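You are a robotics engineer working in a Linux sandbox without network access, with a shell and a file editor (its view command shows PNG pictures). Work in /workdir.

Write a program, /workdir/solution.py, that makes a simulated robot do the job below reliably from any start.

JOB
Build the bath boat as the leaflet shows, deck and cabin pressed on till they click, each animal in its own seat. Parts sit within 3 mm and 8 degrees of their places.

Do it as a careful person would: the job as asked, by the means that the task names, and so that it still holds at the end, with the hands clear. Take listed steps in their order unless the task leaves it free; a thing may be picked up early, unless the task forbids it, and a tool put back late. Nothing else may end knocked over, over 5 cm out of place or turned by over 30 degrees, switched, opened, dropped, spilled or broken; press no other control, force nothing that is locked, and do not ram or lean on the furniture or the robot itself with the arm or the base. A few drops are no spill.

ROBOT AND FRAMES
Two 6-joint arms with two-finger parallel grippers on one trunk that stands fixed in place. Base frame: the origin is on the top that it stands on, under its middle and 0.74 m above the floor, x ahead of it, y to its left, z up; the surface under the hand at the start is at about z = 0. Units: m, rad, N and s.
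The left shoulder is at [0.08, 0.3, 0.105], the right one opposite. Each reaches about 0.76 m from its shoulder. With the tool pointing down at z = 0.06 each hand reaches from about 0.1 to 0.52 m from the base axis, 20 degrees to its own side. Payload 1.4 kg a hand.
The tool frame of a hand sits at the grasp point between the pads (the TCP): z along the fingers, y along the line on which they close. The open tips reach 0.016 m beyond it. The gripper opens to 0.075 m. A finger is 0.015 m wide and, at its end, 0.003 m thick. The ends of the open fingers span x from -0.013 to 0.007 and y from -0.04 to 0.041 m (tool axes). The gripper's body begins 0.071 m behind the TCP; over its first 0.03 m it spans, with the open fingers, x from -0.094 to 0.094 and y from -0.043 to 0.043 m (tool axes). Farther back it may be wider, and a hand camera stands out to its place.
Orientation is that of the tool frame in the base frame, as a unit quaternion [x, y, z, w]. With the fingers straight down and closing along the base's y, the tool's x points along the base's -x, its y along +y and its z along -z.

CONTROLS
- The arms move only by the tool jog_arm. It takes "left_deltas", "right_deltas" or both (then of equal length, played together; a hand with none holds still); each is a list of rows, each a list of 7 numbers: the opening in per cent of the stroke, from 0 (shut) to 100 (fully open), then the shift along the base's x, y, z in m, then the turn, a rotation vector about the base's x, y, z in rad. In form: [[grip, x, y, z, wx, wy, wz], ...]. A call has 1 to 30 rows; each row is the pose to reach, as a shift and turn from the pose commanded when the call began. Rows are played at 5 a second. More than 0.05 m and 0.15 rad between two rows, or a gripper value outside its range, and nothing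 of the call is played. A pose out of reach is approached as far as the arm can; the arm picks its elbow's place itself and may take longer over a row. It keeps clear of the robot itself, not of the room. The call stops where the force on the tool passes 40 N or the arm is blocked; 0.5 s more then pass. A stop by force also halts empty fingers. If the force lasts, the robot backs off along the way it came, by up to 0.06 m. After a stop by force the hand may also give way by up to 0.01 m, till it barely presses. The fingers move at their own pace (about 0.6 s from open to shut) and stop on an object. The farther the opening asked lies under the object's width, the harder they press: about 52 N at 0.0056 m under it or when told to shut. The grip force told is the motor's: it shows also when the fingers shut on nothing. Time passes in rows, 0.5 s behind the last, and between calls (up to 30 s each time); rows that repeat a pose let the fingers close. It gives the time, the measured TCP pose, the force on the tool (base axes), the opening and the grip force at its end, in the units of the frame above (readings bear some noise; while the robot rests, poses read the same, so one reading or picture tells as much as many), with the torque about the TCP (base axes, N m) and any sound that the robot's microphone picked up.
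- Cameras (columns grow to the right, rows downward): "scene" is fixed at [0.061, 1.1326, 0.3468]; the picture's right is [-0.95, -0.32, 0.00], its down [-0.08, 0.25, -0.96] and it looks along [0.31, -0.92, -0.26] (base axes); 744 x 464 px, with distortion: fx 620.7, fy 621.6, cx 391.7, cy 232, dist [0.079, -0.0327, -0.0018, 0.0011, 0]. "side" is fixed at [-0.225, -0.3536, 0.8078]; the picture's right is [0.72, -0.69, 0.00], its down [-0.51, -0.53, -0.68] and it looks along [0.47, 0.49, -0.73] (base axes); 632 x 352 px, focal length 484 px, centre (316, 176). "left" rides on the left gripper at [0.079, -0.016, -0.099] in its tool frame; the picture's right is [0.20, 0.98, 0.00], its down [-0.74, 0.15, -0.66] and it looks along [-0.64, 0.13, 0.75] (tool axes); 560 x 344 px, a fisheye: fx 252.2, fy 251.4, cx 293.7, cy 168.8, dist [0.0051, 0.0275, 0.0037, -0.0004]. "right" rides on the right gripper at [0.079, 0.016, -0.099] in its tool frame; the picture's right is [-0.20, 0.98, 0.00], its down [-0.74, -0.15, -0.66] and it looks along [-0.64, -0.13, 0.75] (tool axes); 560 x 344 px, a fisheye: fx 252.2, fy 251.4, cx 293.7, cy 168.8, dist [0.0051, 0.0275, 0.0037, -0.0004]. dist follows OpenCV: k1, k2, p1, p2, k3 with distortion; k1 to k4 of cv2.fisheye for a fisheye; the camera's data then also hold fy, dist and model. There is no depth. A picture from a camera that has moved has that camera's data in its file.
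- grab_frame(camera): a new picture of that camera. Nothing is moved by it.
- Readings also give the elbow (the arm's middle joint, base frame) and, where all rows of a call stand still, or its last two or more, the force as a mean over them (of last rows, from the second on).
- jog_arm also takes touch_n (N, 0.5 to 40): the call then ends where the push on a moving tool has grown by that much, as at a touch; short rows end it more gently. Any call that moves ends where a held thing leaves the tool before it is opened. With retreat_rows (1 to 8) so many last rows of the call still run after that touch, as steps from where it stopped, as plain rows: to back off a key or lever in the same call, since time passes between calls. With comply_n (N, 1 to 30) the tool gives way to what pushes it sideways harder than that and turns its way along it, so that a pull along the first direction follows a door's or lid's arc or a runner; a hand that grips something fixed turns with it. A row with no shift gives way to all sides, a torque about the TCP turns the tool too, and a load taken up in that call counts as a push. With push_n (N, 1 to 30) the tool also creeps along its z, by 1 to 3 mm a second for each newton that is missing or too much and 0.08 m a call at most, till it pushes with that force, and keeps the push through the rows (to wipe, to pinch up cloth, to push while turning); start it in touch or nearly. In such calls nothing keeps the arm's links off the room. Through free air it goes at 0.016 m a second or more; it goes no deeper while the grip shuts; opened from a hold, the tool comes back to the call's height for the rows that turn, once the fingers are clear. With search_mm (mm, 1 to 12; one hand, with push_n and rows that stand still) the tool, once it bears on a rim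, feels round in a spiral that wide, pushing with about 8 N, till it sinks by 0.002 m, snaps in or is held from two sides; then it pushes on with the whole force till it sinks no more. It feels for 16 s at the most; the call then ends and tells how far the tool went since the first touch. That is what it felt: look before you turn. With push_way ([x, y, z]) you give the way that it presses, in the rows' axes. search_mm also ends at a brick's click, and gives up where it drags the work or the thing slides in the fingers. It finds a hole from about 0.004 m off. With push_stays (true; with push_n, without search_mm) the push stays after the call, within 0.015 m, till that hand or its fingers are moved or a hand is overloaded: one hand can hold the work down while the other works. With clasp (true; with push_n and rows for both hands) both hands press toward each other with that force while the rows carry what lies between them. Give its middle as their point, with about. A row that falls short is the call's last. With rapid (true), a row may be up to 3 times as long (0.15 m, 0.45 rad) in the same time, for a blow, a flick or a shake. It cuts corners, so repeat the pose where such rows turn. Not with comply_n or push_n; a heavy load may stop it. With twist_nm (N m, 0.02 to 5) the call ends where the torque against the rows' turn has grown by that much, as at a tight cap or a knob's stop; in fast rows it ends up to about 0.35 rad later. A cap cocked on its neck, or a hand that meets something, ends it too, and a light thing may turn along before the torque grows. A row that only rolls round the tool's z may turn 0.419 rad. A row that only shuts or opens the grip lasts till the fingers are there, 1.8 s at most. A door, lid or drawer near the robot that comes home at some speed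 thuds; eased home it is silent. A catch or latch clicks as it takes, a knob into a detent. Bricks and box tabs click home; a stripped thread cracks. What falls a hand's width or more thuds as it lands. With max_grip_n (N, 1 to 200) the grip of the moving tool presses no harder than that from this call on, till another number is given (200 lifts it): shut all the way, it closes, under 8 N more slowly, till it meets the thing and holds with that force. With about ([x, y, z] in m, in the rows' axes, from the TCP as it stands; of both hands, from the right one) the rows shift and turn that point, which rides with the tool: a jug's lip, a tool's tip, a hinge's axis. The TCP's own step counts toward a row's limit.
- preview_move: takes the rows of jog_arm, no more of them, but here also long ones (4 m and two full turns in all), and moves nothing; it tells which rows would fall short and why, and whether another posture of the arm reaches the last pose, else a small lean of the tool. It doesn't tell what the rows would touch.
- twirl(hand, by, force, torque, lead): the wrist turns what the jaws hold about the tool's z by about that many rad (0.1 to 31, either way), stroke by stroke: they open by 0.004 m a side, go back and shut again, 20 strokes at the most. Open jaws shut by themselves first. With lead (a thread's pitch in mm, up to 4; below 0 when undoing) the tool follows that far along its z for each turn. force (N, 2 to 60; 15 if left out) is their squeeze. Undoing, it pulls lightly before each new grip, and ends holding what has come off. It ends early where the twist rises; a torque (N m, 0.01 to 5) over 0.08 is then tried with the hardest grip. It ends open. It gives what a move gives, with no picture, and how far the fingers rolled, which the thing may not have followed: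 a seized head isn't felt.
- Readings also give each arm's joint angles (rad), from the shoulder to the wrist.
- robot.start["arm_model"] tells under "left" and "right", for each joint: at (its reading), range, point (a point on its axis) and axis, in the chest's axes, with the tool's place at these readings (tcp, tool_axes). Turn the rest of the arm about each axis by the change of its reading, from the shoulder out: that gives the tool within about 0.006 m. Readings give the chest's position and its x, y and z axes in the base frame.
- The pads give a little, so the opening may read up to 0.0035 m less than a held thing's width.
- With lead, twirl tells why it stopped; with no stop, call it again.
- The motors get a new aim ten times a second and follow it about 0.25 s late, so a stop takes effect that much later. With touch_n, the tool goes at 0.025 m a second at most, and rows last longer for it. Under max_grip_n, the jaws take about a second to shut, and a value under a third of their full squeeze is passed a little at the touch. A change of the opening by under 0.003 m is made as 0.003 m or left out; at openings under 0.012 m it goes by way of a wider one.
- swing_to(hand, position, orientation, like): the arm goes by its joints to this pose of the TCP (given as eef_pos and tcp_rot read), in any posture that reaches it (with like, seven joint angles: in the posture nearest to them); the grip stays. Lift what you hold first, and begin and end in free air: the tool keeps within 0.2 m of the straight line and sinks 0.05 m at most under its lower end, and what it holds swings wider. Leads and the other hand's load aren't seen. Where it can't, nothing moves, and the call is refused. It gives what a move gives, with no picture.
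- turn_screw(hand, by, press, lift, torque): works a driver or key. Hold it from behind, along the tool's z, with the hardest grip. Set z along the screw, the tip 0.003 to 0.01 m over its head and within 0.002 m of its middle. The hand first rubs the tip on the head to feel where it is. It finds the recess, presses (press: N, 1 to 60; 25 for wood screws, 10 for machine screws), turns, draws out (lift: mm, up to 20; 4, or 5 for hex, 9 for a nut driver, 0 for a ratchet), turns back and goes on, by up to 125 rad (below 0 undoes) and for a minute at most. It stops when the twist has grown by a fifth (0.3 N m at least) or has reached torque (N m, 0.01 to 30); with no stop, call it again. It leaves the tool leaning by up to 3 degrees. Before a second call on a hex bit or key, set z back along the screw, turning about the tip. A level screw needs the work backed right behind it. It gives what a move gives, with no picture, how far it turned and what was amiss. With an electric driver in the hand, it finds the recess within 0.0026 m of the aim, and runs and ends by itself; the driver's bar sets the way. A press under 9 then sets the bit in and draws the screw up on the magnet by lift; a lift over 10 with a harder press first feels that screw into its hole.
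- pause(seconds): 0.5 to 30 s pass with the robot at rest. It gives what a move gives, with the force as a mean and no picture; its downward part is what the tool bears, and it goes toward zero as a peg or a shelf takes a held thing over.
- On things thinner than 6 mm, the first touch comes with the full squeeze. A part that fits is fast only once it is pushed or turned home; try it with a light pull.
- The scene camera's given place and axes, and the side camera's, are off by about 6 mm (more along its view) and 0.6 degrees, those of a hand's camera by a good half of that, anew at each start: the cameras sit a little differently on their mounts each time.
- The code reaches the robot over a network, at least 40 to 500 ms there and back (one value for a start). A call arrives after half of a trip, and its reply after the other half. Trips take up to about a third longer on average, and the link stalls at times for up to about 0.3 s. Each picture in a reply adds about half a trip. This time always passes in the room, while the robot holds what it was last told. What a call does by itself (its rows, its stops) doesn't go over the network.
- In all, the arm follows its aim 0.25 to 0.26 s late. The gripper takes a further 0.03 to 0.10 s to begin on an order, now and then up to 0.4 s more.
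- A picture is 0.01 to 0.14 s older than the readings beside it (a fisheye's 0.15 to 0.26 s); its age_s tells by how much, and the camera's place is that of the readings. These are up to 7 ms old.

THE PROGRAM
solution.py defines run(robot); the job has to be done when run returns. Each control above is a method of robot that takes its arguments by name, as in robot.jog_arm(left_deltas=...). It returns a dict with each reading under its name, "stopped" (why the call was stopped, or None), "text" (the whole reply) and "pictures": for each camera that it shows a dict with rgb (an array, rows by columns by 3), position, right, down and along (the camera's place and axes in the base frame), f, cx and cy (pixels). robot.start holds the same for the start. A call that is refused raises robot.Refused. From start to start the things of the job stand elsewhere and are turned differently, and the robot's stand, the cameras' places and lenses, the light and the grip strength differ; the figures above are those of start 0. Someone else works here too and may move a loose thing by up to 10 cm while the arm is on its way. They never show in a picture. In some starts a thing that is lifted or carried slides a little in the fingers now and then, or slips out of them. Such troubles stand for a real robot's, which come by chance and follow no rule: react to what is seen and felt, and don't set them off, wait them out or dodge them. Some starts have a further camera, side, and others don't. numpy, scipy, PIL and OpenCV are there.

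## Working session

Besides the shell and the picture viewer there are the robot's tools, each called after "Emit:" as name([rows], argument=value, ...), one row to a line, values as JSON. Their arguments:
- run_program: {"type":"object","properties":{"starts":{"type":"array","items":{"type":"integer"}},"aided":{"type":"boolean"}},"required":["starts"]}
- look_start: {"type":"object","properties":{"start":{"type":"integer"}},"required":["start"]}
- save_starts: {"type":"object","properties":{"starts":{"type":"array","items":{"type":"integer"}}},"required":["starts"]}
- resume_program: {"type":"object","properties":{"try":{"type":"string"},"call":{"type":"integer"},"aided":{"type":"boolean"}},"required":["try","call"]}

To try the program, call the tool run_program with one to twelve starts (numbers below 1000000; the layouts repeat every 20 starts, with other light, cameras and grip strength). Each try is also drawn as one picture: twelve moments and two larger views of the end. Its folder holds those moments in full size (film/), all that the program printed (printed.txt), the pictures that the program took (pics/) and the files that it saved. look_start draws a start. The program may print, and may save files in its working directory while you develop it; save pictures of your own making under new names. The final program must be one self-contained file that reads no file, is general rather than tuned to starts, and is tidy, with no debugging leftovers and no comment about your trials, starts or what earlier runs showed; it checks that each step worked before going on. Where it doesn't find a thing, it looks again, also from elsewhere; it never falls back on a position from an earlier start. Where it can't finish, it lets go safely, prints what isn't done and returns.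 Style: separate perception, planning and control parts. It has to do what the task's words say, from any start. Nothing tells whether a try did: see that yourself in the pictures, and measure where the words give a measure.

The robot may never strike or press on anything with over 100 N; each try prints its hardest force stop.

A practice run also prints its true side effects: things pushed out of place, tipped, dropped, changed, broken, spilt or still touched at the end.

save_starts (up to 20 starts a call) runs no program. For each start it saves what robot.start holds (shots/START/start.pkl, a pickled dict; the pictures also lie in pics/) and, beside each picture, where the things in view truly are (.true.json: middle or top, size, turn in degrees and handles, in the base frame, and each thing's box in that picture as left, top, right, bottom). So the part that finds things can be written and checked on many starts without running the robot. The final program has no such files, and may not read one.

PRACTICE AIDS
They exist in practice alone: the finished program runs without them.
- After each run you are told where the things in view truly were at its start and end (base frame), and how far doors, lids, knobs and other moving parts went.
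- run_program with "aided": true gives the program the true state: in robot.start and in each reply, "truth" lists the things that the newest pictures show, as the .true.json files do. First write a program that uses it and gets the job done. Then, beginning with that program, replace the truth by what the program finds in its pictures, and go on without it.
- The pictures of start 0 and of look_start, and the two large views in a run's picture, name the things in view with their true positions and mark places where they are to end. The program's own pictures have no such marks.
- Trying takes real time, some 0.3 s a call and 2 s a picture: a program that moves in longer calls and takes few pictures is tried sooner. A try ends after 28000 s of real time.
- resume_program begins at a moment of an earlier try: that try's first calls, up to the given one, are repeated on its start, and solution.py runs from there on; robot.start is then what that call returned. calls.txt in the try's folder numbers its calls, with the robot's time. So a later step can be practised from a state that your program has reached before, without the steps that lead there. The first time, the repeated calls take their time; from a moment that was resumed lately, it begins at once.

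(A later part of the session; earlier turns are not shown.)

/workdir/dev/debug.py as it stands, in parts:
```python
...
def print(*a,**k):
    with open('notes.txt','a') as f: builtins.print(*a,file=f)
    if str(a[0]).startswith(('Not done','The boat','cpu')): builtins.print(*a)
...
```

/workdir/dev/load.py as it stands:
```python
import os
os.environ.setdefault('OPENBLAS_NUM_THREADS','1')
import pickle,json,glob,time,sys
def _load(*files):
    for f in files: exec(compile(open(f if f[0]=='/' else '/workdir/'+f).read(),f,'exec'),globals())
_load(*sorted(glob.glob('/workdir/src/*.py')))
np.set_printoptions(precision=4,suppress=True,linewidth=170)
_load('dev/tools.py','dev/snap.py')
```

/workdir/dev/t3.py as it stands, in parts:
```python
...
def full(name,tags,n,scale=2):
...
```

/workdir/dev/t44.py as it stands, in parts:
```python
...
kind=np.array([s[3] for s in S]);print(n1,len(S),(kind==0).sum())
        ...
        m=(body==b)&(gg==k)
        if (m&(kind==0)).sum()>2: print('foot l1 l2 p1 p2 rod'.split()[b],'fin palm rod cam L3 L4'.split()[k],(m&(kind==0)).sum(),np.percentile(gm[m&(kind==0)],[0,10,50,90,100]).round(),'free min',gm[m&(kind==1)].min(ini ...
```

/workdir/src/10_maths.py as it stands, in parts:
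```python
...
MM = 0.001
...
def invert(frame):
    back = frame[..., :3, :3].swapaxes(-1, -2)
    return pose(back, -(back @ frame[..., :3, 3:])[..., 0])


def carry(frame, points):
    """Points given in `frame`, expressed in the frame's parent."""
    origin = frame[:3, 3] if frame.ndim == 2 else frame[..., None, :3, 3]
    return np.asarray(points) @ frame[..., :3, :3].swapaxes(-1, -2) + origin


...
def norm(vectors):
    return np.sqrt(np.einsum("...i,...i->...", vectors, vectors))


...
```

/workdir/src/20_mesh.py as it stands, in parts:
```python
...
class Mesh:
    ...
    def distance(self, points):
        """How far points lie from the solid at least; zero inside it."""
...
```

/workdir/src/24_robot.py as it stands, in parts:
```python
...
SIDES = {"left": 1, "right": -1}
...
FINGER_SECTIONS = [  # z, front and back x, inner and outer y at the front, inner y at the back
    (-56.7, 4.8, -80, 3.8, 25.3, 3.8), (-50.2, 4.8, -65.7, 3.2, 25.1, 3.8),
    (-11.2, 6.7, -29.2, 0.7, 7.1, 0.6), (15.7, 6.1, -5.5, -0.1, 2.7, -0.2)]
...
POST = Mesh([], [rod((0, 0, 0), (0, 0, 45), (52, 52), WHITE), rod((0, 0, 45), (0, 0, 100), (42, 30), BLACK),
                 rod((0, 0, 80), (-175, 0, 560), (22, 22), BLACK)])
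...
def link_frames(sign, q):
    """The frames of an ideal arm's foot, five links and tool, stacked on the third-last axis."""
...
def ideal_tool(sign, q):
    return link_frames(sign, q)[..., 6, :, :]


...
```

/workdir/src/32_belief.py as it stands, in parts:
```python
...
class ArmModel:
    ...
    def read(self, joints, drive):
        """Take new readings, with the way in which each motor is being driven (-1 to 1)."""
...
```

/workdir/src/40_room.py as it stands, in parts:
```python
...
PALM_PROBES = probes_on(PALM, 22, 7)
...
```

View /workdir/dev/v/a.png

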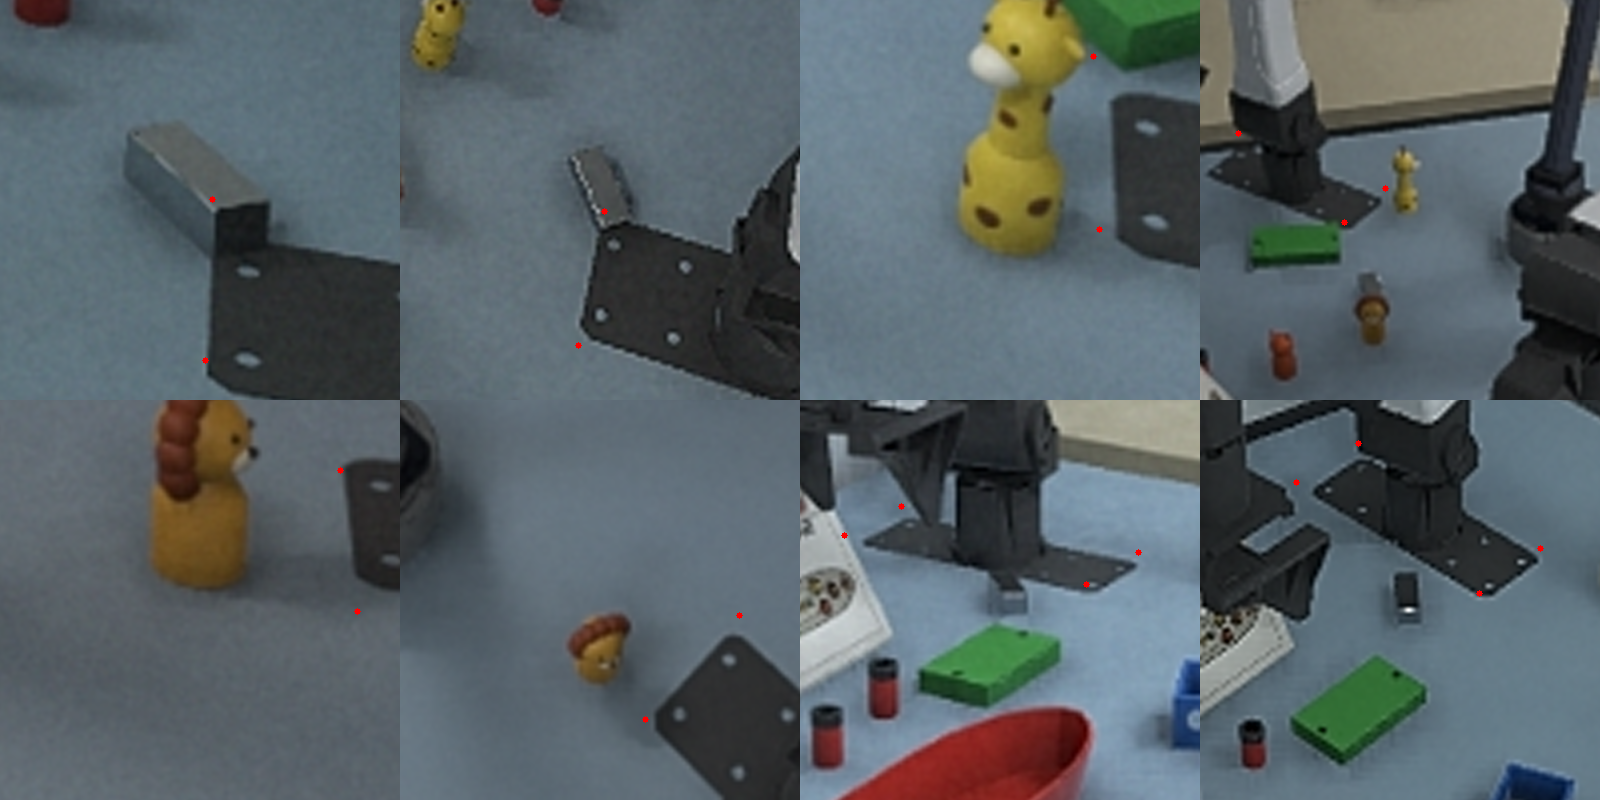

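```bash
cd /workdir/dev; sed -n '/^def animal/,/^def leaflet_mesh/p' ../src/22_shapes.py; cat > t46.py <<'E'
exec(open('t44.py').read().split('P=[];')[0])
S=[s for s in S if abs(ideal_tool(SIDES[s[0]],s[1])[1,3])>.13 and ideal_tool(SIDES[s[0]],s[1])[1,3]*SIDES[s[0]]>0 and POST.distance(carry(ideal_tool(SIDES[s[0]],s[1]),PALM_PROBES[:,:3])).min()>.045];kind=np.array([s[3] for s in S]);print(len(S),(kind==0).sum())
L=np.array([link_frames(SIDES[s[0]],s[1]) for s in S]);sg=np.array([SIDES[s[0]] for s in S]);wd=np.array([s[2] for s in S])/MM
M=[invert(L[:,j])@L[:,6] for j in range(3)]
def box(p,lo,hi):
    d=np.maximum(lo-p,p-hi);return norm(np.maximum(d,0))+np.minimum(d.max(-1),0)
names='fx fy ftop m | l1a l1b l1y l1top l2x l2y l2low | camx camy camz camr px0 px1 py pz pr'.replace('|','').split()
x0=np.array([36,102,-57,12,-45,45,34,35,31,31,-30,79,16,-104,14,-85,-5,55,-62,9.])
F=np.concatenate([np.linspace(a,b,6) for a,b in zip(*[[np.array([(bk,h,z),(f,i,z),(f,o,z),(bk,(h+o)/2,z)]) for z,f,bk,i,o,h in FINGER_SECTIONS][k:] for k in (0,1)])]).reshape(-1,3)
fin=np.concatenate([(F+[0,1,0]*wd[:,None,None].clip(0)/2 if 0 else F+np.array([0,1,0])*wd[:,None,None]/2)*[1,s,1] for s in (1,-1)],1)
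def G(x):
    fx,fy,ft,m,a,b,c,d,e,f,g,cx,cy,cz,cr,p0,p1,py,pz,pr=x
    cam=np.stack([np.full(len(S),cx),-cy*sg,np.full(len(S),cz)],1)[:,None]
    palm=np.broadcast_to(np.array([(u,v,pz) for u in np.linspace(p0,p1,5) for v in np.linspace(-py,py,7)]),(len(S),35,3))
    pts=np.concatenate([fin,cam,palm],1)*MM;rad=np.r_[np.zeros(fin.shape[1]),cr,np.full(35,pr)]+m
    P=[carry(k,pts)/MM for k in M]
    return np.stack([box(P[0],[-fx,-fy,-200],[fx,fy,ft]),box(P[1],[a,-c,-45],[b,c,d]),box(P[2],[-e,-f,g],[e,f,200])],1)-rad
grp=np.r_[np.zeros(fin.shape[1],int),1,np.full(35,2)]
def res(x):
    g=G(x).min((1,2));return np.r_[np.where(kind==0,g,np.minimum(g,0)),(x-x0)*.1]
r=least_squares(res,x0,loss='soft_l1',f_scale=1.5,max_nfev=60,x_scale=3);x=r.x
print(dict(zip(names,x.round().tolist())));g=G(x);gm=g.min((1,2));w=g.reshape(len(g),-1).argmin(1);body,gg=w//g.shape[2],grp[w%g.shape[2]]
for b in range(3):
    for k in range(3):
        m=(body==b)&(gg==k)
        if (m&(kind==0)).sum()>2: print('foot l1 l2'.split()[b],'fin cam palm'.split()[k],(m&(kind==0)).sum(),np.percentile(gm[m&(kind==0)],[0,10,50,90,100]).round(),'free min',gm[m&(kind==1)].min(initial=99).round())
for i in np.flatnonzero((body==0)&(gg==0)&((abs(gm)>4)&(kind==0)|(gm<-3))):
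    j=w[i]%g.shape[2];print(kind[i],gm[i].round(),wd[i],'tool pt',fin[i,j].round(),'at',(carry(M[0][i],fin[i,j]*MM)/MM).round())
E
time python3 t46.py | head -60
```

```text
def animal(paint, neck, head, eye):
    return [lathe([(11.8, 0), (11.8, 19.5)] + neck, paint, sides=24),
            ball((0, 0, head), 12.05, paint)] + [ball(np.multiply(eye, (1, s, 1)), 1.4, BLACK, 6)
                                                 for s in BOTH]


def lion_mesh():
    return Mesh(animal(OCHRE, [(7.75, 26.5)], 35.7, (10.5, 4.9, 39.6))
                + [ball((10, 0, 32.7), (3.5, 5, 3.8), WHITE, 10), ball((13.2, 0, 34.8), 1.7, BLACK, 6),
                   placed(torus(12.5, 5, BROWN, 16, 8), rot_y(np.pi / 2), (-2, 0, 35.7))])


def fox_mesh():
    return Mesh(animal(ORANGE, [(7.75, 26.5)], 35.7, (10.5, 4.9, 39.6))
                + [rod((8, 0, 33.3), (17.9, 0, 32.9), (6.9, 1.2), WHITE, 10),
                   ball((18.4, 0, 32.9), 1.6, BLACK, 6), ball((10, 0, 13.2), (2.2, 5.5, 4), WHITE, 10)]
                + [rod((0, s * 6.9, 44.8), (0, s * 8.9, 54.6), (3, 0.3), ORANGE) for s in BOTH])


def giraffe_mesh():
    solids = animal(LEMON, [(7.35, 27), (5.5, 50.6)], 57.6, (10.5, 4.9, 61.5))
    solids.append(ball((10, 0, 53.6), (7.2, 6.9, 5.5), WHITE, 10))
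    for s in BOTH:
        solids += [ball((-0.9, s * 13.1, 63.7), (1.5, 3.5, 2), LEMON, 8),
                   rod((0, s * 3.5, 62), (0, s * 4.4, 72), (1.3, 1.8), BROWN, 6)]
    return Mesh(solids)


def leaflet_mesh():
739 1067 571
543 374
{'fx': 49.0, 'fy': 124.0, 'ftop': -40.0, 'm': -7.0, 'l1a': -45.0, 'l1b': 37.0, 'l1y': 35.0, 'l1top': 58.0, 'l2x': 48.0, 'l2y': 20.0, 'l2low': -40.0, 'camx': 78.0, 'camy': 19.0, 'camz': -148.0, 'camr': 30.0, 'px0': -86.0, 'px1': -2.0, 'py': 51.0, 'pz': -60.0, 'pr': 10.0}
foot fin 122 [-12.  -4.   0.   6.  13.] free min -22.0
foot palm 18 [-9. -4.  0.  4. 13.] free min 0.0
l1 cam 15 [-7. -5.  0.  3.  4.] free min -1.0
l2 fin 22 [-2. -1.  0.  4. 18.] free min 3.0
l2 cam 117 [-22.  -3.  -0.   3.   7.] free min -2.0
l2 palm 79 [-12.  -7.  -0.   6.  14.] free min 2.0
0 -4.0 33.75 tool pt [  7. -24. -11.] at [-39.  96. -57.]
1 -8.0 33.75 tool pt [  6. -31. -27.] at [-31. 109. -62.]
0 -9.0 33.75 tool pt [  7. -18. -11.] at [-32. 108. -61.]
1 -4.0 33.75 tool pt [-51. -27. -35.] at [-36. 113. -54.]
0 -4.0 33.75 tool pt [-36. -18. -19.] at [-39. 109. -55.]
0 -8.0 33.75 tool pt [-15. -19.   5.] at [-35. 108. -59.]
0 -8.0 33.75 tool pt [ -6. -18.  16.] at [-32. 109. -58.]
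0 -5.0 33.75 tool pt [  6. -28. -19.] at [ 19. 112. -54.]
0 -12.0 33.75 tool pt [  6. -22.  -0.] at [ 31. 105. -63.]
1 -8.0 33.75 tool pt [  6. -31. -27.] at [ 32. 109. -62.]
0 -4.0 75.0 tool pt [  6. -52. -27.] at [-36.  97. -51.]
1 -7.0 75.0 tool pt [  6. -55. -35.] at [-32. 109. -54.]
0 -9.0 75.0 tool pt [  7. -45. -11.] at [-30. 108. -70.]
0 -8.0 75.0 tool pt [ 6. 41. 10.] at [ 34. 109. -60.]
0 -3.0 75.0 tool pt [  6.  48. -19.] at [ 39.  96. -57.]
1 -7.0 75.0 tool pt [  6.  55. -35.] at [ 32. 109. -54.]
0 -4.0 30.0 tool pt [-6. 15. 16.] at [  20. -111.  -51.]
1 -13.0 30.0 tool pt [ 6. 18. 16.] at [ 30. 104. -74.]
0 4.0 30.0 tool pt [  5.  36. -42.] at [  31. -120.  -43.]
0 -9.0 30.0 tool pt [ 6. 20. -0.] at [  26. -108.  -61.]
1 -22.0 30.0 tool pt [ 6. 18. 16.] at [-21. -91. -99.]
0 5.0 30.0 tool pt [-10. -17.  10.] at [-45. 101. -42.]
0 9.0 30.0 tool pt [  7.  22. -11.] at [ -1. 126. -45.]
0 8.0 30.0 tool pt [-29.  19. -11.] at [  49. -125.  -50.]
0 -9.0 30.0 tool pt [ 6. 15. 16.] at [  31. -102.  -57.]
0 -6.0 30.0 tool pt [ 6. 18. 16.] at [  0. 111. -62.]
0 -5.0 30.0 tool pt [  6. -18.  16.] at [  18. -112.  -52.]
0 9.0 30.0 tool pt [-20.  18.  -0.] at [  42. -126.  -40.]
0 8.0 30.0 tool pt [-10. -17.  10.] at [-50. 124. -72.]
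0 10.0 30.0 tool pt [  6.  29. -27.] at [  -1. -125.  -38.]
0 -9.0 30.0 tool pt [  6. -18.  16.] at [  33. -108.  -60.]
0 9.0 30.0 tool pt [  6. -19.  10.] at [ 14. 126. -42.]
0 8.0 30.0 tool pt [-51.  25. -35.] at [ 49. 124. -40.]
0 9.0 30.0 tool pt [-44.  23. -27.] at [ 47. 126. -48.]
1 -4.0 30.0 tool pt [  6.  17. -35.] at [-38.  94. -55.]
0 6.0 30.0 tool pt [-15.  17.   5.] at [ -48. -119.  -68.]
0 8.0 30.0 tool pt [ 6. 18. 16.] at [ -47. -125.  -57.]
0 9.0 30.0 tool pt [-29. -19. -11.] at [  50. -126.  -62.]
0 13.0 30.0 tool pt [  7. -22. -11.] at [ 18. 131. -41.]
0 -7.0 30.0 tool pt [ -6. -15.  16.] at [ 36. 103. -54.]
0 7.0 30.0 tool pt [-6. 16. 16.] at [ 50. 124. -84.]
0 5.0 30.0 tool pt [ -6. -16.  16.] at [-47. 112. -43.]
real	0m25.836s
user	0m24.921s
sys	0m0.315s
```

```bash
cd /workdir/dev; cat > t47.py <<'E'
exec(open('t46.py').read().split("names='fx")[0])
import sys
# capsules: finger (2), camera, palm
x0=np.r_[36,102,-57, -45,45,34,35, 31,31,-30,  0,1,8,15, -8,8,-25,18, -45,12,-50,20,  70,16,-104,28, 70,16,-140,28, -70,45,-70,22, -15,45,-70,22]+0.
def G(x):
    fx,fy,ft,a,b,c,d,e,f,g=x[:10];B=x[10:].reshape(-1,4);n=len(S)
    F=np.r_[np.linspace(B[0],B[1],5),np.linspace(B[1],B[2],5),np.linspace(B[0],B[2],6)]
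    fin=np.concatenate([(F+np.array([0,1,0,0])*wd[:,None,None]/2)*[1,s,1,1] for s in (1,-1)],1)
    cam=np.linspace(B[3],B[4],3)*np.c_[np.ones(n),-sg,np.ones((n,2))][:,None]
    pal=np.concatenate([np.linspace(p,p*[1,-1,1,1],7) for p in np.linspace(B[5],B[6],3)]);pal=np.broadcast_to(pal,(n,)+pal.shape)
    A=np.concatenate([fin,cam,pal],1);P=[carry(k,A[...,:3]*MM)/MM for k in M]
    return np.stack([box(P[0],[-fx,-fy,-200],[fx,fy,ft]),box(P[1],[a,-c,-45],[b,c,d]),box(P[2],[-e,-f,g],[e,f,200])],1)-A[:,None,:,3]
grp=np.r_[np.zeros(32,int),1,1,1,np.full(21,2)]
def res(x):
    g=G(x).min((1,2));return np.r_[np.where(kind==0,g,np.minimum(g,0)),(x-x0)*.05]
best=None
for it in range(4):
    r=least_squares(res,x0+np.random.default_rng(it+int(sys.argv[1])).normal(size=len(x0))*4,loss='soft_l1',f_scale=1.5,max_nfev=50,x_scale=3);print(round(r.cost),flush=True)
    if best is None or r.cost<best.cost: best=r
x=best.x;print(x[:10].round(),x[10:].reshape(-1,4).round(),sep='\n');g=G(x);gm=g.min((1,2));w=g.reshape(len(g),-1).argmin(1);body,gg=w//g.shape[2],grp[w%g.shape[2]]
for b in range(3):
    for k in range(3):
        m=(body==b)&(gg==k)
        if (m&(kind==0)).sum()>2: print('foot l1 l2'.split()[b],'fin cam palm'.split()[k],(m&(kind==0)).sum(),np.percentile(gm[m&(kind==0)],[0,10,50,90,100]).round(),'free min',gm[m&(kind==1)].min(initial=99).round())
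E
(python3 t47.py 0 > a.out & python3 t47.py 10 > b.out; wait); cat a.out b.out
```

```text
739 1067 571
543 374
1029
1035
978
1007
[ 40. 111. -43. -53.  62.  27.  17.  40.  13. -36.]
[[   5.   18.   13.   -2.]
 [   5.   17.  -41.   -1.]
 [ -53.   34.  -35.   -8.]
 [  74.   19. -152.   37.]
 [  61.   -3. -169.   29.]
 [ -83.   48.  -65.   11.]
 [  -7.   47.  -59.   13.]]
foot fin 117 [-10.  -6.   0.   5.  12.] free min -5.0
foot palm 17 [-6. -3.  0.  2.  3.] free min -0.0
l1 fin 8 [-5. -5.  1.  3.  6.] free min 8.0
l1 palm 44 [-9. -4. -0.  5.  9.] free min 3.0
l2 fin 17 [-5. -3. -0.  9.  9.] free min 7.0
l2 cam 132 [-23.  -3.   0.   3.  12.] free min -1.0
l2 palm 37 [-11.  -6.   0.   5.   6.] free min 2.0
739 1067 571
543 374
1038
1030
1181
1065
[ 34. 110. -33. -47.  40.  16.  78.  47.  11. -24.]
[[   4.   16.    1.    1.]
 [  -2.    4.  -47.    6.]
 [ -45.   36.  -34.   -5.]
 [  69.   18. -150.   34.]
 [  70.   24. -147.   24.]
 [ -85.   46.  -78.   13.]
 [  -8.   48.  -71.   15.]]
foot fin 113 [-10.  -4.  -0.   4.  13.] free min -6.0
foot palm 19 [-7. -4. -0.  3.  6.] free min -0.0
l1 cam 22 [-7. -2. -0.  5.  8.] free min -1.0
l1 palm 4 [-9. -6.  0.  6.  9.] free min 1.0
l2 fin 20 [-3. -2.  0.  5.  9.] free min 4.0
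l2 cam 113 [-22.  -4.   0.   3.   6.] free min -1.0
l2 palm 83 [-13.  -6.   0.   6.  15.] free min 2.0
```

```bash
cd /workdir; wc -l src/*; ls dev | tr '\n' ' '; ls runs | tail -30 | tr '\n' ' '; df -h /workdir | tail -1
```

```text
    14 src/00_header.py
   116 src/10_maths.py
   261 src/20_mesh.py
   115 src/22_shapes.py
   110 src/24_robot.py
    44 src/26_job.py
    28 src/28_palette.py
   199 src/30_view.py
   160 src/32_belief.py
   191 src/34_fit.py
   135 src/35_detect.py
   425 src/36_world.py
   171 src/40_room.py
   110 src/42_grasps.py
   292 src/44_hops.py
    89 src/46_scout.py
   175 src/50_driver.py
   255 src/52_skills.py
   167 src/60_job.py
  3057 total
a.out armdata.pkl armfit.py armfit2.py b.out ba.py ba_init.py build.py collect.py common.py crops.py debug.py det0.pkl det10.pkl e1.py e2.py e3.py e4.py ed.py fake.py finger.pkl fitfinger.py fr.py icmd.py kin0.py lag.pkl lay.py load.py log.py paint.pkl pal0.py par.pkl see.py shapes.py snap.py t1.py t10.py t11.py t11b.out t12.py t13.py t14.py t15.py t15b.out t16.py t17.py t2.py t20.py t21.py t22.py t22a.out t22b.out t23.py t24.py t25.py t26.py t27.py t28.py t29.py t3.py t30.py t31.py t32.py t33.py t34.py t35.py t36.py t37.py t38.py t39.py t4.py t40.py t41.py t42.py t43.py t44.py t45.py t46.py t47.py t5.py t6.py t7.py t8.out t8.py t9.py tools.py txt.py v views.pkl views2.pkl x1.py x_prev.py 012_start18 013_start18 013_start9 014_start18 015_start20 015_start22 015_start23 015_start24 016_start11 017_start1 018_start21 018_start25 018_start26 018_start27 018_start29 018_start31 019_start0 020_start40 020_start41 020_start42 020_start43 020_start44 020_start48 020_start49 020_start50 020_start51 020_start52 020_start53 020_start54 021_start0 /dev/vda        252G  5.0G   77G   7% /
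```

```bash
cd /workdir; cat src/24_robot* src/40_room*
```

```text
# ======================================================================================
# Models: the robot
# ======================================================================================

SIDES = {"left": 1, "right": -1}
UPPER_ARM, FOREARM, ELBOW_RISE, WRIST_DROP = 0.264, 0.245, 0.06, 0.074
WRIST_TO_TOOL = np.array([0.044, 0, 0.1663])
JOINT_LOW = np.array([-2.583, -1.535, 0.035, -1.535, 0.035, -2.059])
JOINT_HIGH = np.array([3.019, 2.059, 3.054, 1.535, 3.106, 2.059])
SAFE_LOW = np.array([-2.5, -1.0, 0.55, -1.43, 0.4, -1.95])
SAFE_HIGH = np.array([2.5, 1.95, 2.85, 1.47, 2.75, 1.95])
STROKE = 0.075
FINGER_TIP = 0.0157

FINGER_SECTIONS = [  # z, front and back x, inner and outer y at the front, inner y at the back
    (-56.7, 4.8, -80, 3.8, 25.3, 3.8), (-50.2, 4.8, -65.7, 3.2, 25.1, 3.8),
    (-11.2, 6.7, -29.2, 0.7, 7.1, 0.6), (15.7, 6.1, -5.5, -0.1, 2.7, -0.2)]


def finger_mesh(sign):
    return Mesh([loft([[(back, sign * heel, z), (front, sign * inner, z), (front, sign * outer, z),
                        (back, sign * (heel + outer) / 2, z)]
                       for z, front, back, inner, outer, heel in FINGER_SECTIONS], BLACK)])


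FINGERS = [finger_mesh(sign) for sign in BOTH]
PALM = Mesh([], [prism(rectangle(-94, 4, -64, 64), -84, -54, BLACK),
                 rod((-44, 0, -84), (-44, 0, -195), (31, 31), BLACK)])
HAND_SPACE = Mesh([], [prism(rectangle(-94, 100, -64, 64), -125, -50, BLACK), *PALM.vague,
                       prism(rectangle(-65, 8, -64, 64), -50, 16, BLACK)])
LINKS = [
    Mesh([], [prism(centred(76, 204), -110, -100, BLACK), rod((0, 0, -105), (0, 0, -35), (42, 36), BLACK)]),
    Mesh([], [prism(centred(90, 76, 10), -40, 35, BLACK)]),
    Mesh([], [prism(centred(62, 62), 0, 200, WHITE), prism(centred(74, 74), 200, 298, BLACK)]),
    Mesh([], [prism(rectangle(50, 220, -28, 28), 32, 88, WHITE), prism(centred(90, 74, 15), -30, 92, BLACK)]),
    Mesh([], [prism(centred(66, 70), -35, 33, BLACK), rod((25, 0, -74), (98, 0, -74), (35, 35), BLACK)]),
]
FOOT_SPACE = Mesh([], [prism(centred(68, 218), -110, -55, BLACK)])  # the robot keeps its hands out of it
SHOULDER_SPACE = Mesh([], [*LINKS[0].vague, rod((0, 0, -40), (0, 0, 130), (75, 90), BLACK, 12)])
POST = Mesh([], [rod((0, 0, 0), (0, 0, 45), (52, 52), WHITE), rod((0, 0, 45), (0, 0, 100), (42, 30), BLACK),
                 rod((0, 0, 80), (-175, 0, 560), (22, 22), BLACK)])


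@functools.lru_cache(8)
def gripper_mesh(width):
    return Mesh([placed(mesh.solids[0], np.eye(3), (0, sign * width / 2 / MM, 0))
                 for mesh, sign in zip(FINGERS, BOTH)])


def foot_of(sign):
    return shift(0.06, 0.3 * sign, 0.105)


def link_frames(sign, q):
    """The frames of an ideal arm's foot, five links and tool, stacked on the third-last axis."""
    q = np.moveaxis(np.asarray(q), -1, 0)
    steps = [pose(rot_z(-sign * q[0])), pose(rot_y(q[1]), (0.02, 0, 0)),
             pose(rot_y(q[2] - np.pi / 2), (0, 0, UPPER_ARM)),
             pose(rot_y(q[3] - np.pi / 2), (FOREARM, 0, ELBOW_RISE)),
             pose(rot_x(sign * (q[4] - np.pi / 2)), (0, 0, -WRIST_DROP)),
             pose(rot_z(sign * q[5])) @ pose(DOWN) @ pose(None, WRIST_TO_TOOL)]
    foot = np.broadcast_to(foot_of(sign), steps[0].shape)
    return np.stack(list(itertools.accumulate(steps, np.matmul, initial=foot)), -3)


def ideal_tool(sign, q):
    return link_frames(sign, q)[..., 6, :, :]


def ideal_joints(sign, tool):
    """The joints that take an ideal arm's tool to a pose; NaN where it is too far."""
    wrist = tool[..., :3, 3] - tool[..., :3, :3] @ WRIST_TO_TOOL - foot_of(sign)[:3, 3]
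    bearing = np.arctan2(wrist[..., 1], wrist[..., 0])
    turn = rot_z(-bearing) @ tool[..., :3, :3] @ DOWN
    pitch = np.arctan2(turn[..., 0, 2], turn[..., 2, 2])
    out = norm(wrist[..., :2]) - 0.02 + WRIST_DROP * np.sin(pitch)
    up = wrist[..., 2] + WRIST_DROP * np.cos(pitch)
    lower_arm = math.hypot(FOREARM, ELBOW_RISE)
    cosine = (out ** 2 + up ** 2 - UPPER_ARM ** 2 - lower_arm ** 2) / (2 * UPPER_ARM * lower_arm)
    bend = np.arccos(np.where(np.abs(cosine) < 1, cosine, np.nan))
    shoulder = np.arctan2(out, up) - np.arctan2(lower_arm * np.sin(bend),
                                                UPPER_ARM + lower_arm * cosine)
    elbow = bend + math.atan2(ELBOW_RISE, FOREARM)
    return np.stack([-sign * bearing, shoulder, elbow, wrap(pitch + np.pi - shoulder - elbow),
                     np.pi / 2 - sign * np.arcsin(np.clip(turn[..., 1, 2], -1, 1)),
                     sign * np.arctan2(turn[..., 1, 0], turn[..., 1, 1])], -1)


def joint_twists(sign, frames):
    """How each joint moves and turns the tool: a 6 x 6 matrix with a column for each."""
    axes = np.array([-sign * frames[1, :3, 2], frames[2, :3, 1], frames[3, :3, 1],
                     frames[4, :3, 1], sign * frames[5, :3, 0], -sign * frames[6, :3, 2]])
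    pivots = frames[[1, 2, 3, 4, 5, 5], :3, 3]
    return np.c_[np.cross(axes, frames[6, :3, 3] - pivots), axes].T


def gravity_torques(sign, q):
    """The torque (N m) that the arm's own weight puts on each joint."""
    frames = link_frames(sign, q)
    twists, tool = joint_twists(sign, frames), frames[6, :3, 3]
    shoulder, elbow, forearm_end, wrist = frames[2:6, :3, 3]
    loads = [((shoulder + elbow) / 2, 1.4), ((elbow + forearm_end) / 2, 1.0),
             ((forearm_end + wrist) / 2, 0.45), (wrist, 0.4), (carry(frames[6], (-0.03, 0, -0.1)), 0.8)]
    torques = np.zeros(6)
    for last, (centre, mass) in enumerate(loads, 2):
        weight = -9.81 * mass * UP
        torques[:last] += (np.r_[weight, np.cross(centre - tool, weight)] @ twists)[:last]
    return torques


# ======================================================================================
# Planning: clearance and paths
# ======================================================================================


def probes_on(mesh, spacing, margin, chosen=lambda points: slice(None)):
    """Small balls (x, y, z, radius) that cover a mesh. Spacing and margin are in mm."""
    points = mesh.skin(spacing * MM / 2)
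    points = points[chosen(points)]
    first = np.unique((points / (spacing * MM)).round() + 0.0, axis=0, return_index=True)[1]
    return np.c_[points[first], np.full(len(first), margin * MM)]


def beads(start, end, radius):
    count = int(norm(np.subtract(end, start)) / radius) + 2
    return np.c_[np.linspace(start, end, count), np.full(count, radius)] * MM


LINK_PROBES = {2: beads((0, 0, 60), (0, 0, 264), 58),
               3: np.r_[beads((0, 0, 10), (20, 0, 50), 62), beads((70, 0, 60), (245, 0, 60), 52)],
               4: np.r_[beads((0, 0, 0), (0, 0, -70), 54), beads((40, 0, -74), (85, 0, -74), 50)]}
FINGER_PROBES = [np.r_[probes_on(mesh, 3, 0, lambda points: points[:, 2] > 0),
                       probes_on(mesh, 6, 1, lambda points: np.abs(points[:, 2] + 0.013) < 0.013),
                       probes_on(mesh, 11, 3, lambda points: points[:, 2] < -0.026)] for mesh in FINGERS]
PALM_PROBES = probes_on(PALM, 22, 7)
TALLEST_PART = 0.075
TIGHT, AMPLE = 1 * MM, 4 * MM  # the least gap that a hand may leave, and one that is enough
JOINT_PACE = np.array([0.4, 0.4, 0.3, 0.2, 0.17, 0.08])  # about how far (m) each joint moves the hand


def finger_probes(width):
    return np.concatenate([probes + [0, sign * width / 2, 0, 0] for probes, sign in zip(FINGER_PROBES, BOTH)])


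def camera_probes(sign):
    return beads((-10, -16 * sign, -112), (87, -16 * sign, -108), 19)


@functools.lru_cache(32)
def load_probes(mesh):
    return probes_on(mesh, 3 + mesh.radius / MM / 15, 1)


def gaps_to(mesh, frame, points, radii, within=0.03):
    """For each set of balls, the least gap to a body, which may have a frame for each set."""
    centre = carry(frame, mesh.middle[None])
    near = norm(points - centre) < mesh.radius + radii + within
    gaps = np.full(near.shape, within)
    if near.any():
        back = invert(frame)
        local = carry(back, points[near]) if frame.ndim == 2 else carry(back, points)[near]
        gaps[near] = mesh.distance(local) - np.broadcast_to(radii, near.shape)[near]
    return np.minimum(gaps.min(-1), within)


def guarded(gaps, margin, least=None):
    """Gaps less a margin, into which they may reach down to `least`: within it they count for little."""
    least = margin / 5 if least is None else least
    return np.maximum(gaps - margin, np.minimum((gaps - least) / ((margin - least) / AMPLE + 1), AMPLE))


class Room:
    """What one arm has to keep clear of, with its fingers open by `width` and perhaps a load."""

    def __init__(self, world, arm, width, load=None, without=()):
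        self.arm, self.world = arm, world
        self.hand = np.r_[finger_probes(width), PALM_PROBES, camera_probes(arm.sign)]
        if load is not None:
            mesh, in_tool = load
            self.hand = np.r_[self.hand, np.c_[carry(in_tool, load_probes(mesh)[:, :3]), load_probes(mesh)[:, 3]]]
        self.bodies = [(thing.mesh, thing.frame, 0.025 * (thing is world.leaflet))
                       for thing in world.things if thing not in without and thing.root.parent is not arm]
        self.bodies += [(guess.mesh, guess.frame, 0.005) for guess in world.guesses if guess.evidence > 0.8
                        and all(norm(guess.frame[:2, 3] - thing.frame[:2, 3]) > 0.03 for thing in world.things)]
        self.bodies += [(POST, np.eye(4), 0.02)]
        for other in world.arms.values():
            if other in without:
                self.bodies += [(SHOULDER_SPACE, other.links[0], 0.015)] * (other is not arm)
            elif other is not arm:
                self.avoid(other.links)

    @classmethod
    def as_it_is(cls, world, arm):
        return cls(world, arm, arm.width, arm.held and (world.whole_mesh(arm.held), arm.held.local))

    def avoid(self, links):
        """Keep clear of the other arm with its links at these frames."""
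        self.bodies += [(mesh, frame, 0.025) for mesh, frame in zip(LINKS, links)] + [(HAND_SPACE, links[6], 0.015)]

    def clearance(self, joints):
        """The least gap, up to 3 cm, between the arm and all else for each row of joint readings."""
        return np.concatenate([self._clearance(joints[k:k + 200]) for k in range(0, len(joints), 200)] or [[]])

    def _clearance(self, joints):
        links = self.arm.links_at(joints)
        hand = carry(links[:, 6], self.hand[:, :3])
        points = np.concatenate([hand] + [carry(links[:, k], probes[:, :3])
                                          for k, probes in LINK_PROBES.items()], 1)
        radii = np.concatenate([self.hand, *LINK_PROBES.values()])[:, 3]
        gaps = [np.min(points[..., 2] - radii, 1), guarded(np.min(self.world.before_wall(points) - radii, 1), 0.02)]
        low, high = points.min((0, 1)) - 0.12, points.max((0, 1)) + 0.12
        for mesh, frame, margin in self.bodies:
            middle = carry(frame, mesh.middle)
            if norm(middle - np.clip(middle, low, high)) < mesh.radius:
                gaps.append(guarded(gaps_to(mesh, frame, points, radii, 0.03 + margin), margin))
        return np.min(gaps + self._own_gaps(joints), 0)

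    def _own_gaps(self, joints):
        """The gaps that the robot itself insists on. It goes by its readings."""
        links, probes = link_frames(self.arm.sign, joints), self.hand[self.hand[:, 2] > -0.13]
        hand = carry(links[:, 6], probes[:, :3])

        def gaps(mesh, frame):
            return gaps_to(mesh, frame, hand, probes[:, 3], 0.05)

        return [*(guarded(gaps(FOOT_SPACE, foot_of(sign)), 0.018, 0) for sign in BOTH),
                *(guarded(gaps(LINKS[k], links[:, k]), 0.015, -0.008) for k in (1, 2)),
                gaps(LINKS[3], links[:, 3])]

    def heights(self, joints):
        tools = self.arm.links_at(joints)[:, 6]
        return np.min(tools[:, 2, :3] @ self.hand[:, :3].T, 1) + tools[:, 2, 3]

    def way_out(self, tool, way, gap):
        """How far the tool has to go one way from a pose to have that much room, or the most."""
        distances = np.arange(0, 0.09, 0.003)
        joints = self.arm.joints_for(pose(tool[:3, :3], tool[:3, 3] + np.outer(distances, way)))
        gaps = self.clearance(joints[np.logical_and.accumulate(np.isfinite(joints[:, 0]))])
        return distances[np.argmax(np.minimum(gaps, gap))] if len(gaps) else 0.0

    def route(self, start, goal, floor, margin):
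        """Waypoints of a short path that keeps away from things and soon gets above `floor`, or None."""
        ends = np.array([start, goal])
        gaps, heights = np.minimum(self.clearance(ends), margin), self.heights(ends) - 0.01
        if gaps[1] < -1 * MM:
            return None
        gaps -= np.clip(0.4 * np.abs(gaps), 0.6 * MM, 3 * MM)

        def passable(joints):
            away = norm((joints[:, None] - ends) * JOINT_PACE)
            return ((self.heights(joints) > np.minimum(floor, np.min(heights + 0.4 * away, 1)))
                    & (self.clearance(joints) > np.minimum(margin, np.min(gaps + 7.5 * margin * away, 1))))

        nodes = np.r_[ends, detours(start, goal)]
        nodes = nodes[passable(nodes)]
        lengths = norm((nodes[:, None] - nodes) * JOINT_PACE) + 0.01
        checked = np.zeros(lengths.shape, bool)
        for _ in range(400):
            before = dijkstra(lengths, indices=1, return_predecessors=True)[1]
            if before[0] < 0:
                return None
            path = [0]
            while path[-1] != 1:
                path.append(before[path[-1]])
            leg = next((leg for leg in zip(path, path[1:]) if not checked[leg]), None)
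            if leg is None:
                return nodes[path]
            checked[leg] = checked[leg[::-1]] = True
            if not passable(np.linspace(*nodes[list(leg)], int(lengths[leg] / 0.01) + 2)).all():
                lengths[leg] = lengths[leg[::-1]] = 0
        return None


def detours(start, goal, count=70):
    """Postures to go by: along the straight way, but raised, drawn in or turned."""
    share = np.clip(RANDOM.uniform(-0.5, 1.5, (count, 1)), 0, 1)
    size = np.linspace(0.1, 1, count)[:, None]
    raised = RANDOM.random((count, 1)) * [0, -0.5, -0.5, 0.7, 0, 0]
    drawn_in = RANDOM.random((count, 1)) ** 2 * [0, -1, 1, 0, 0, 0]
    turned = RANDOM.standard_normal((count, 6)) * [0.15, 0, 0, 0.25, 0.2, 0.5] * size
    return np.clip(start + share * (goal - start) + size * (raised + drawn_in + turned), SAFE_LOW, SAFE_HIGH)
```

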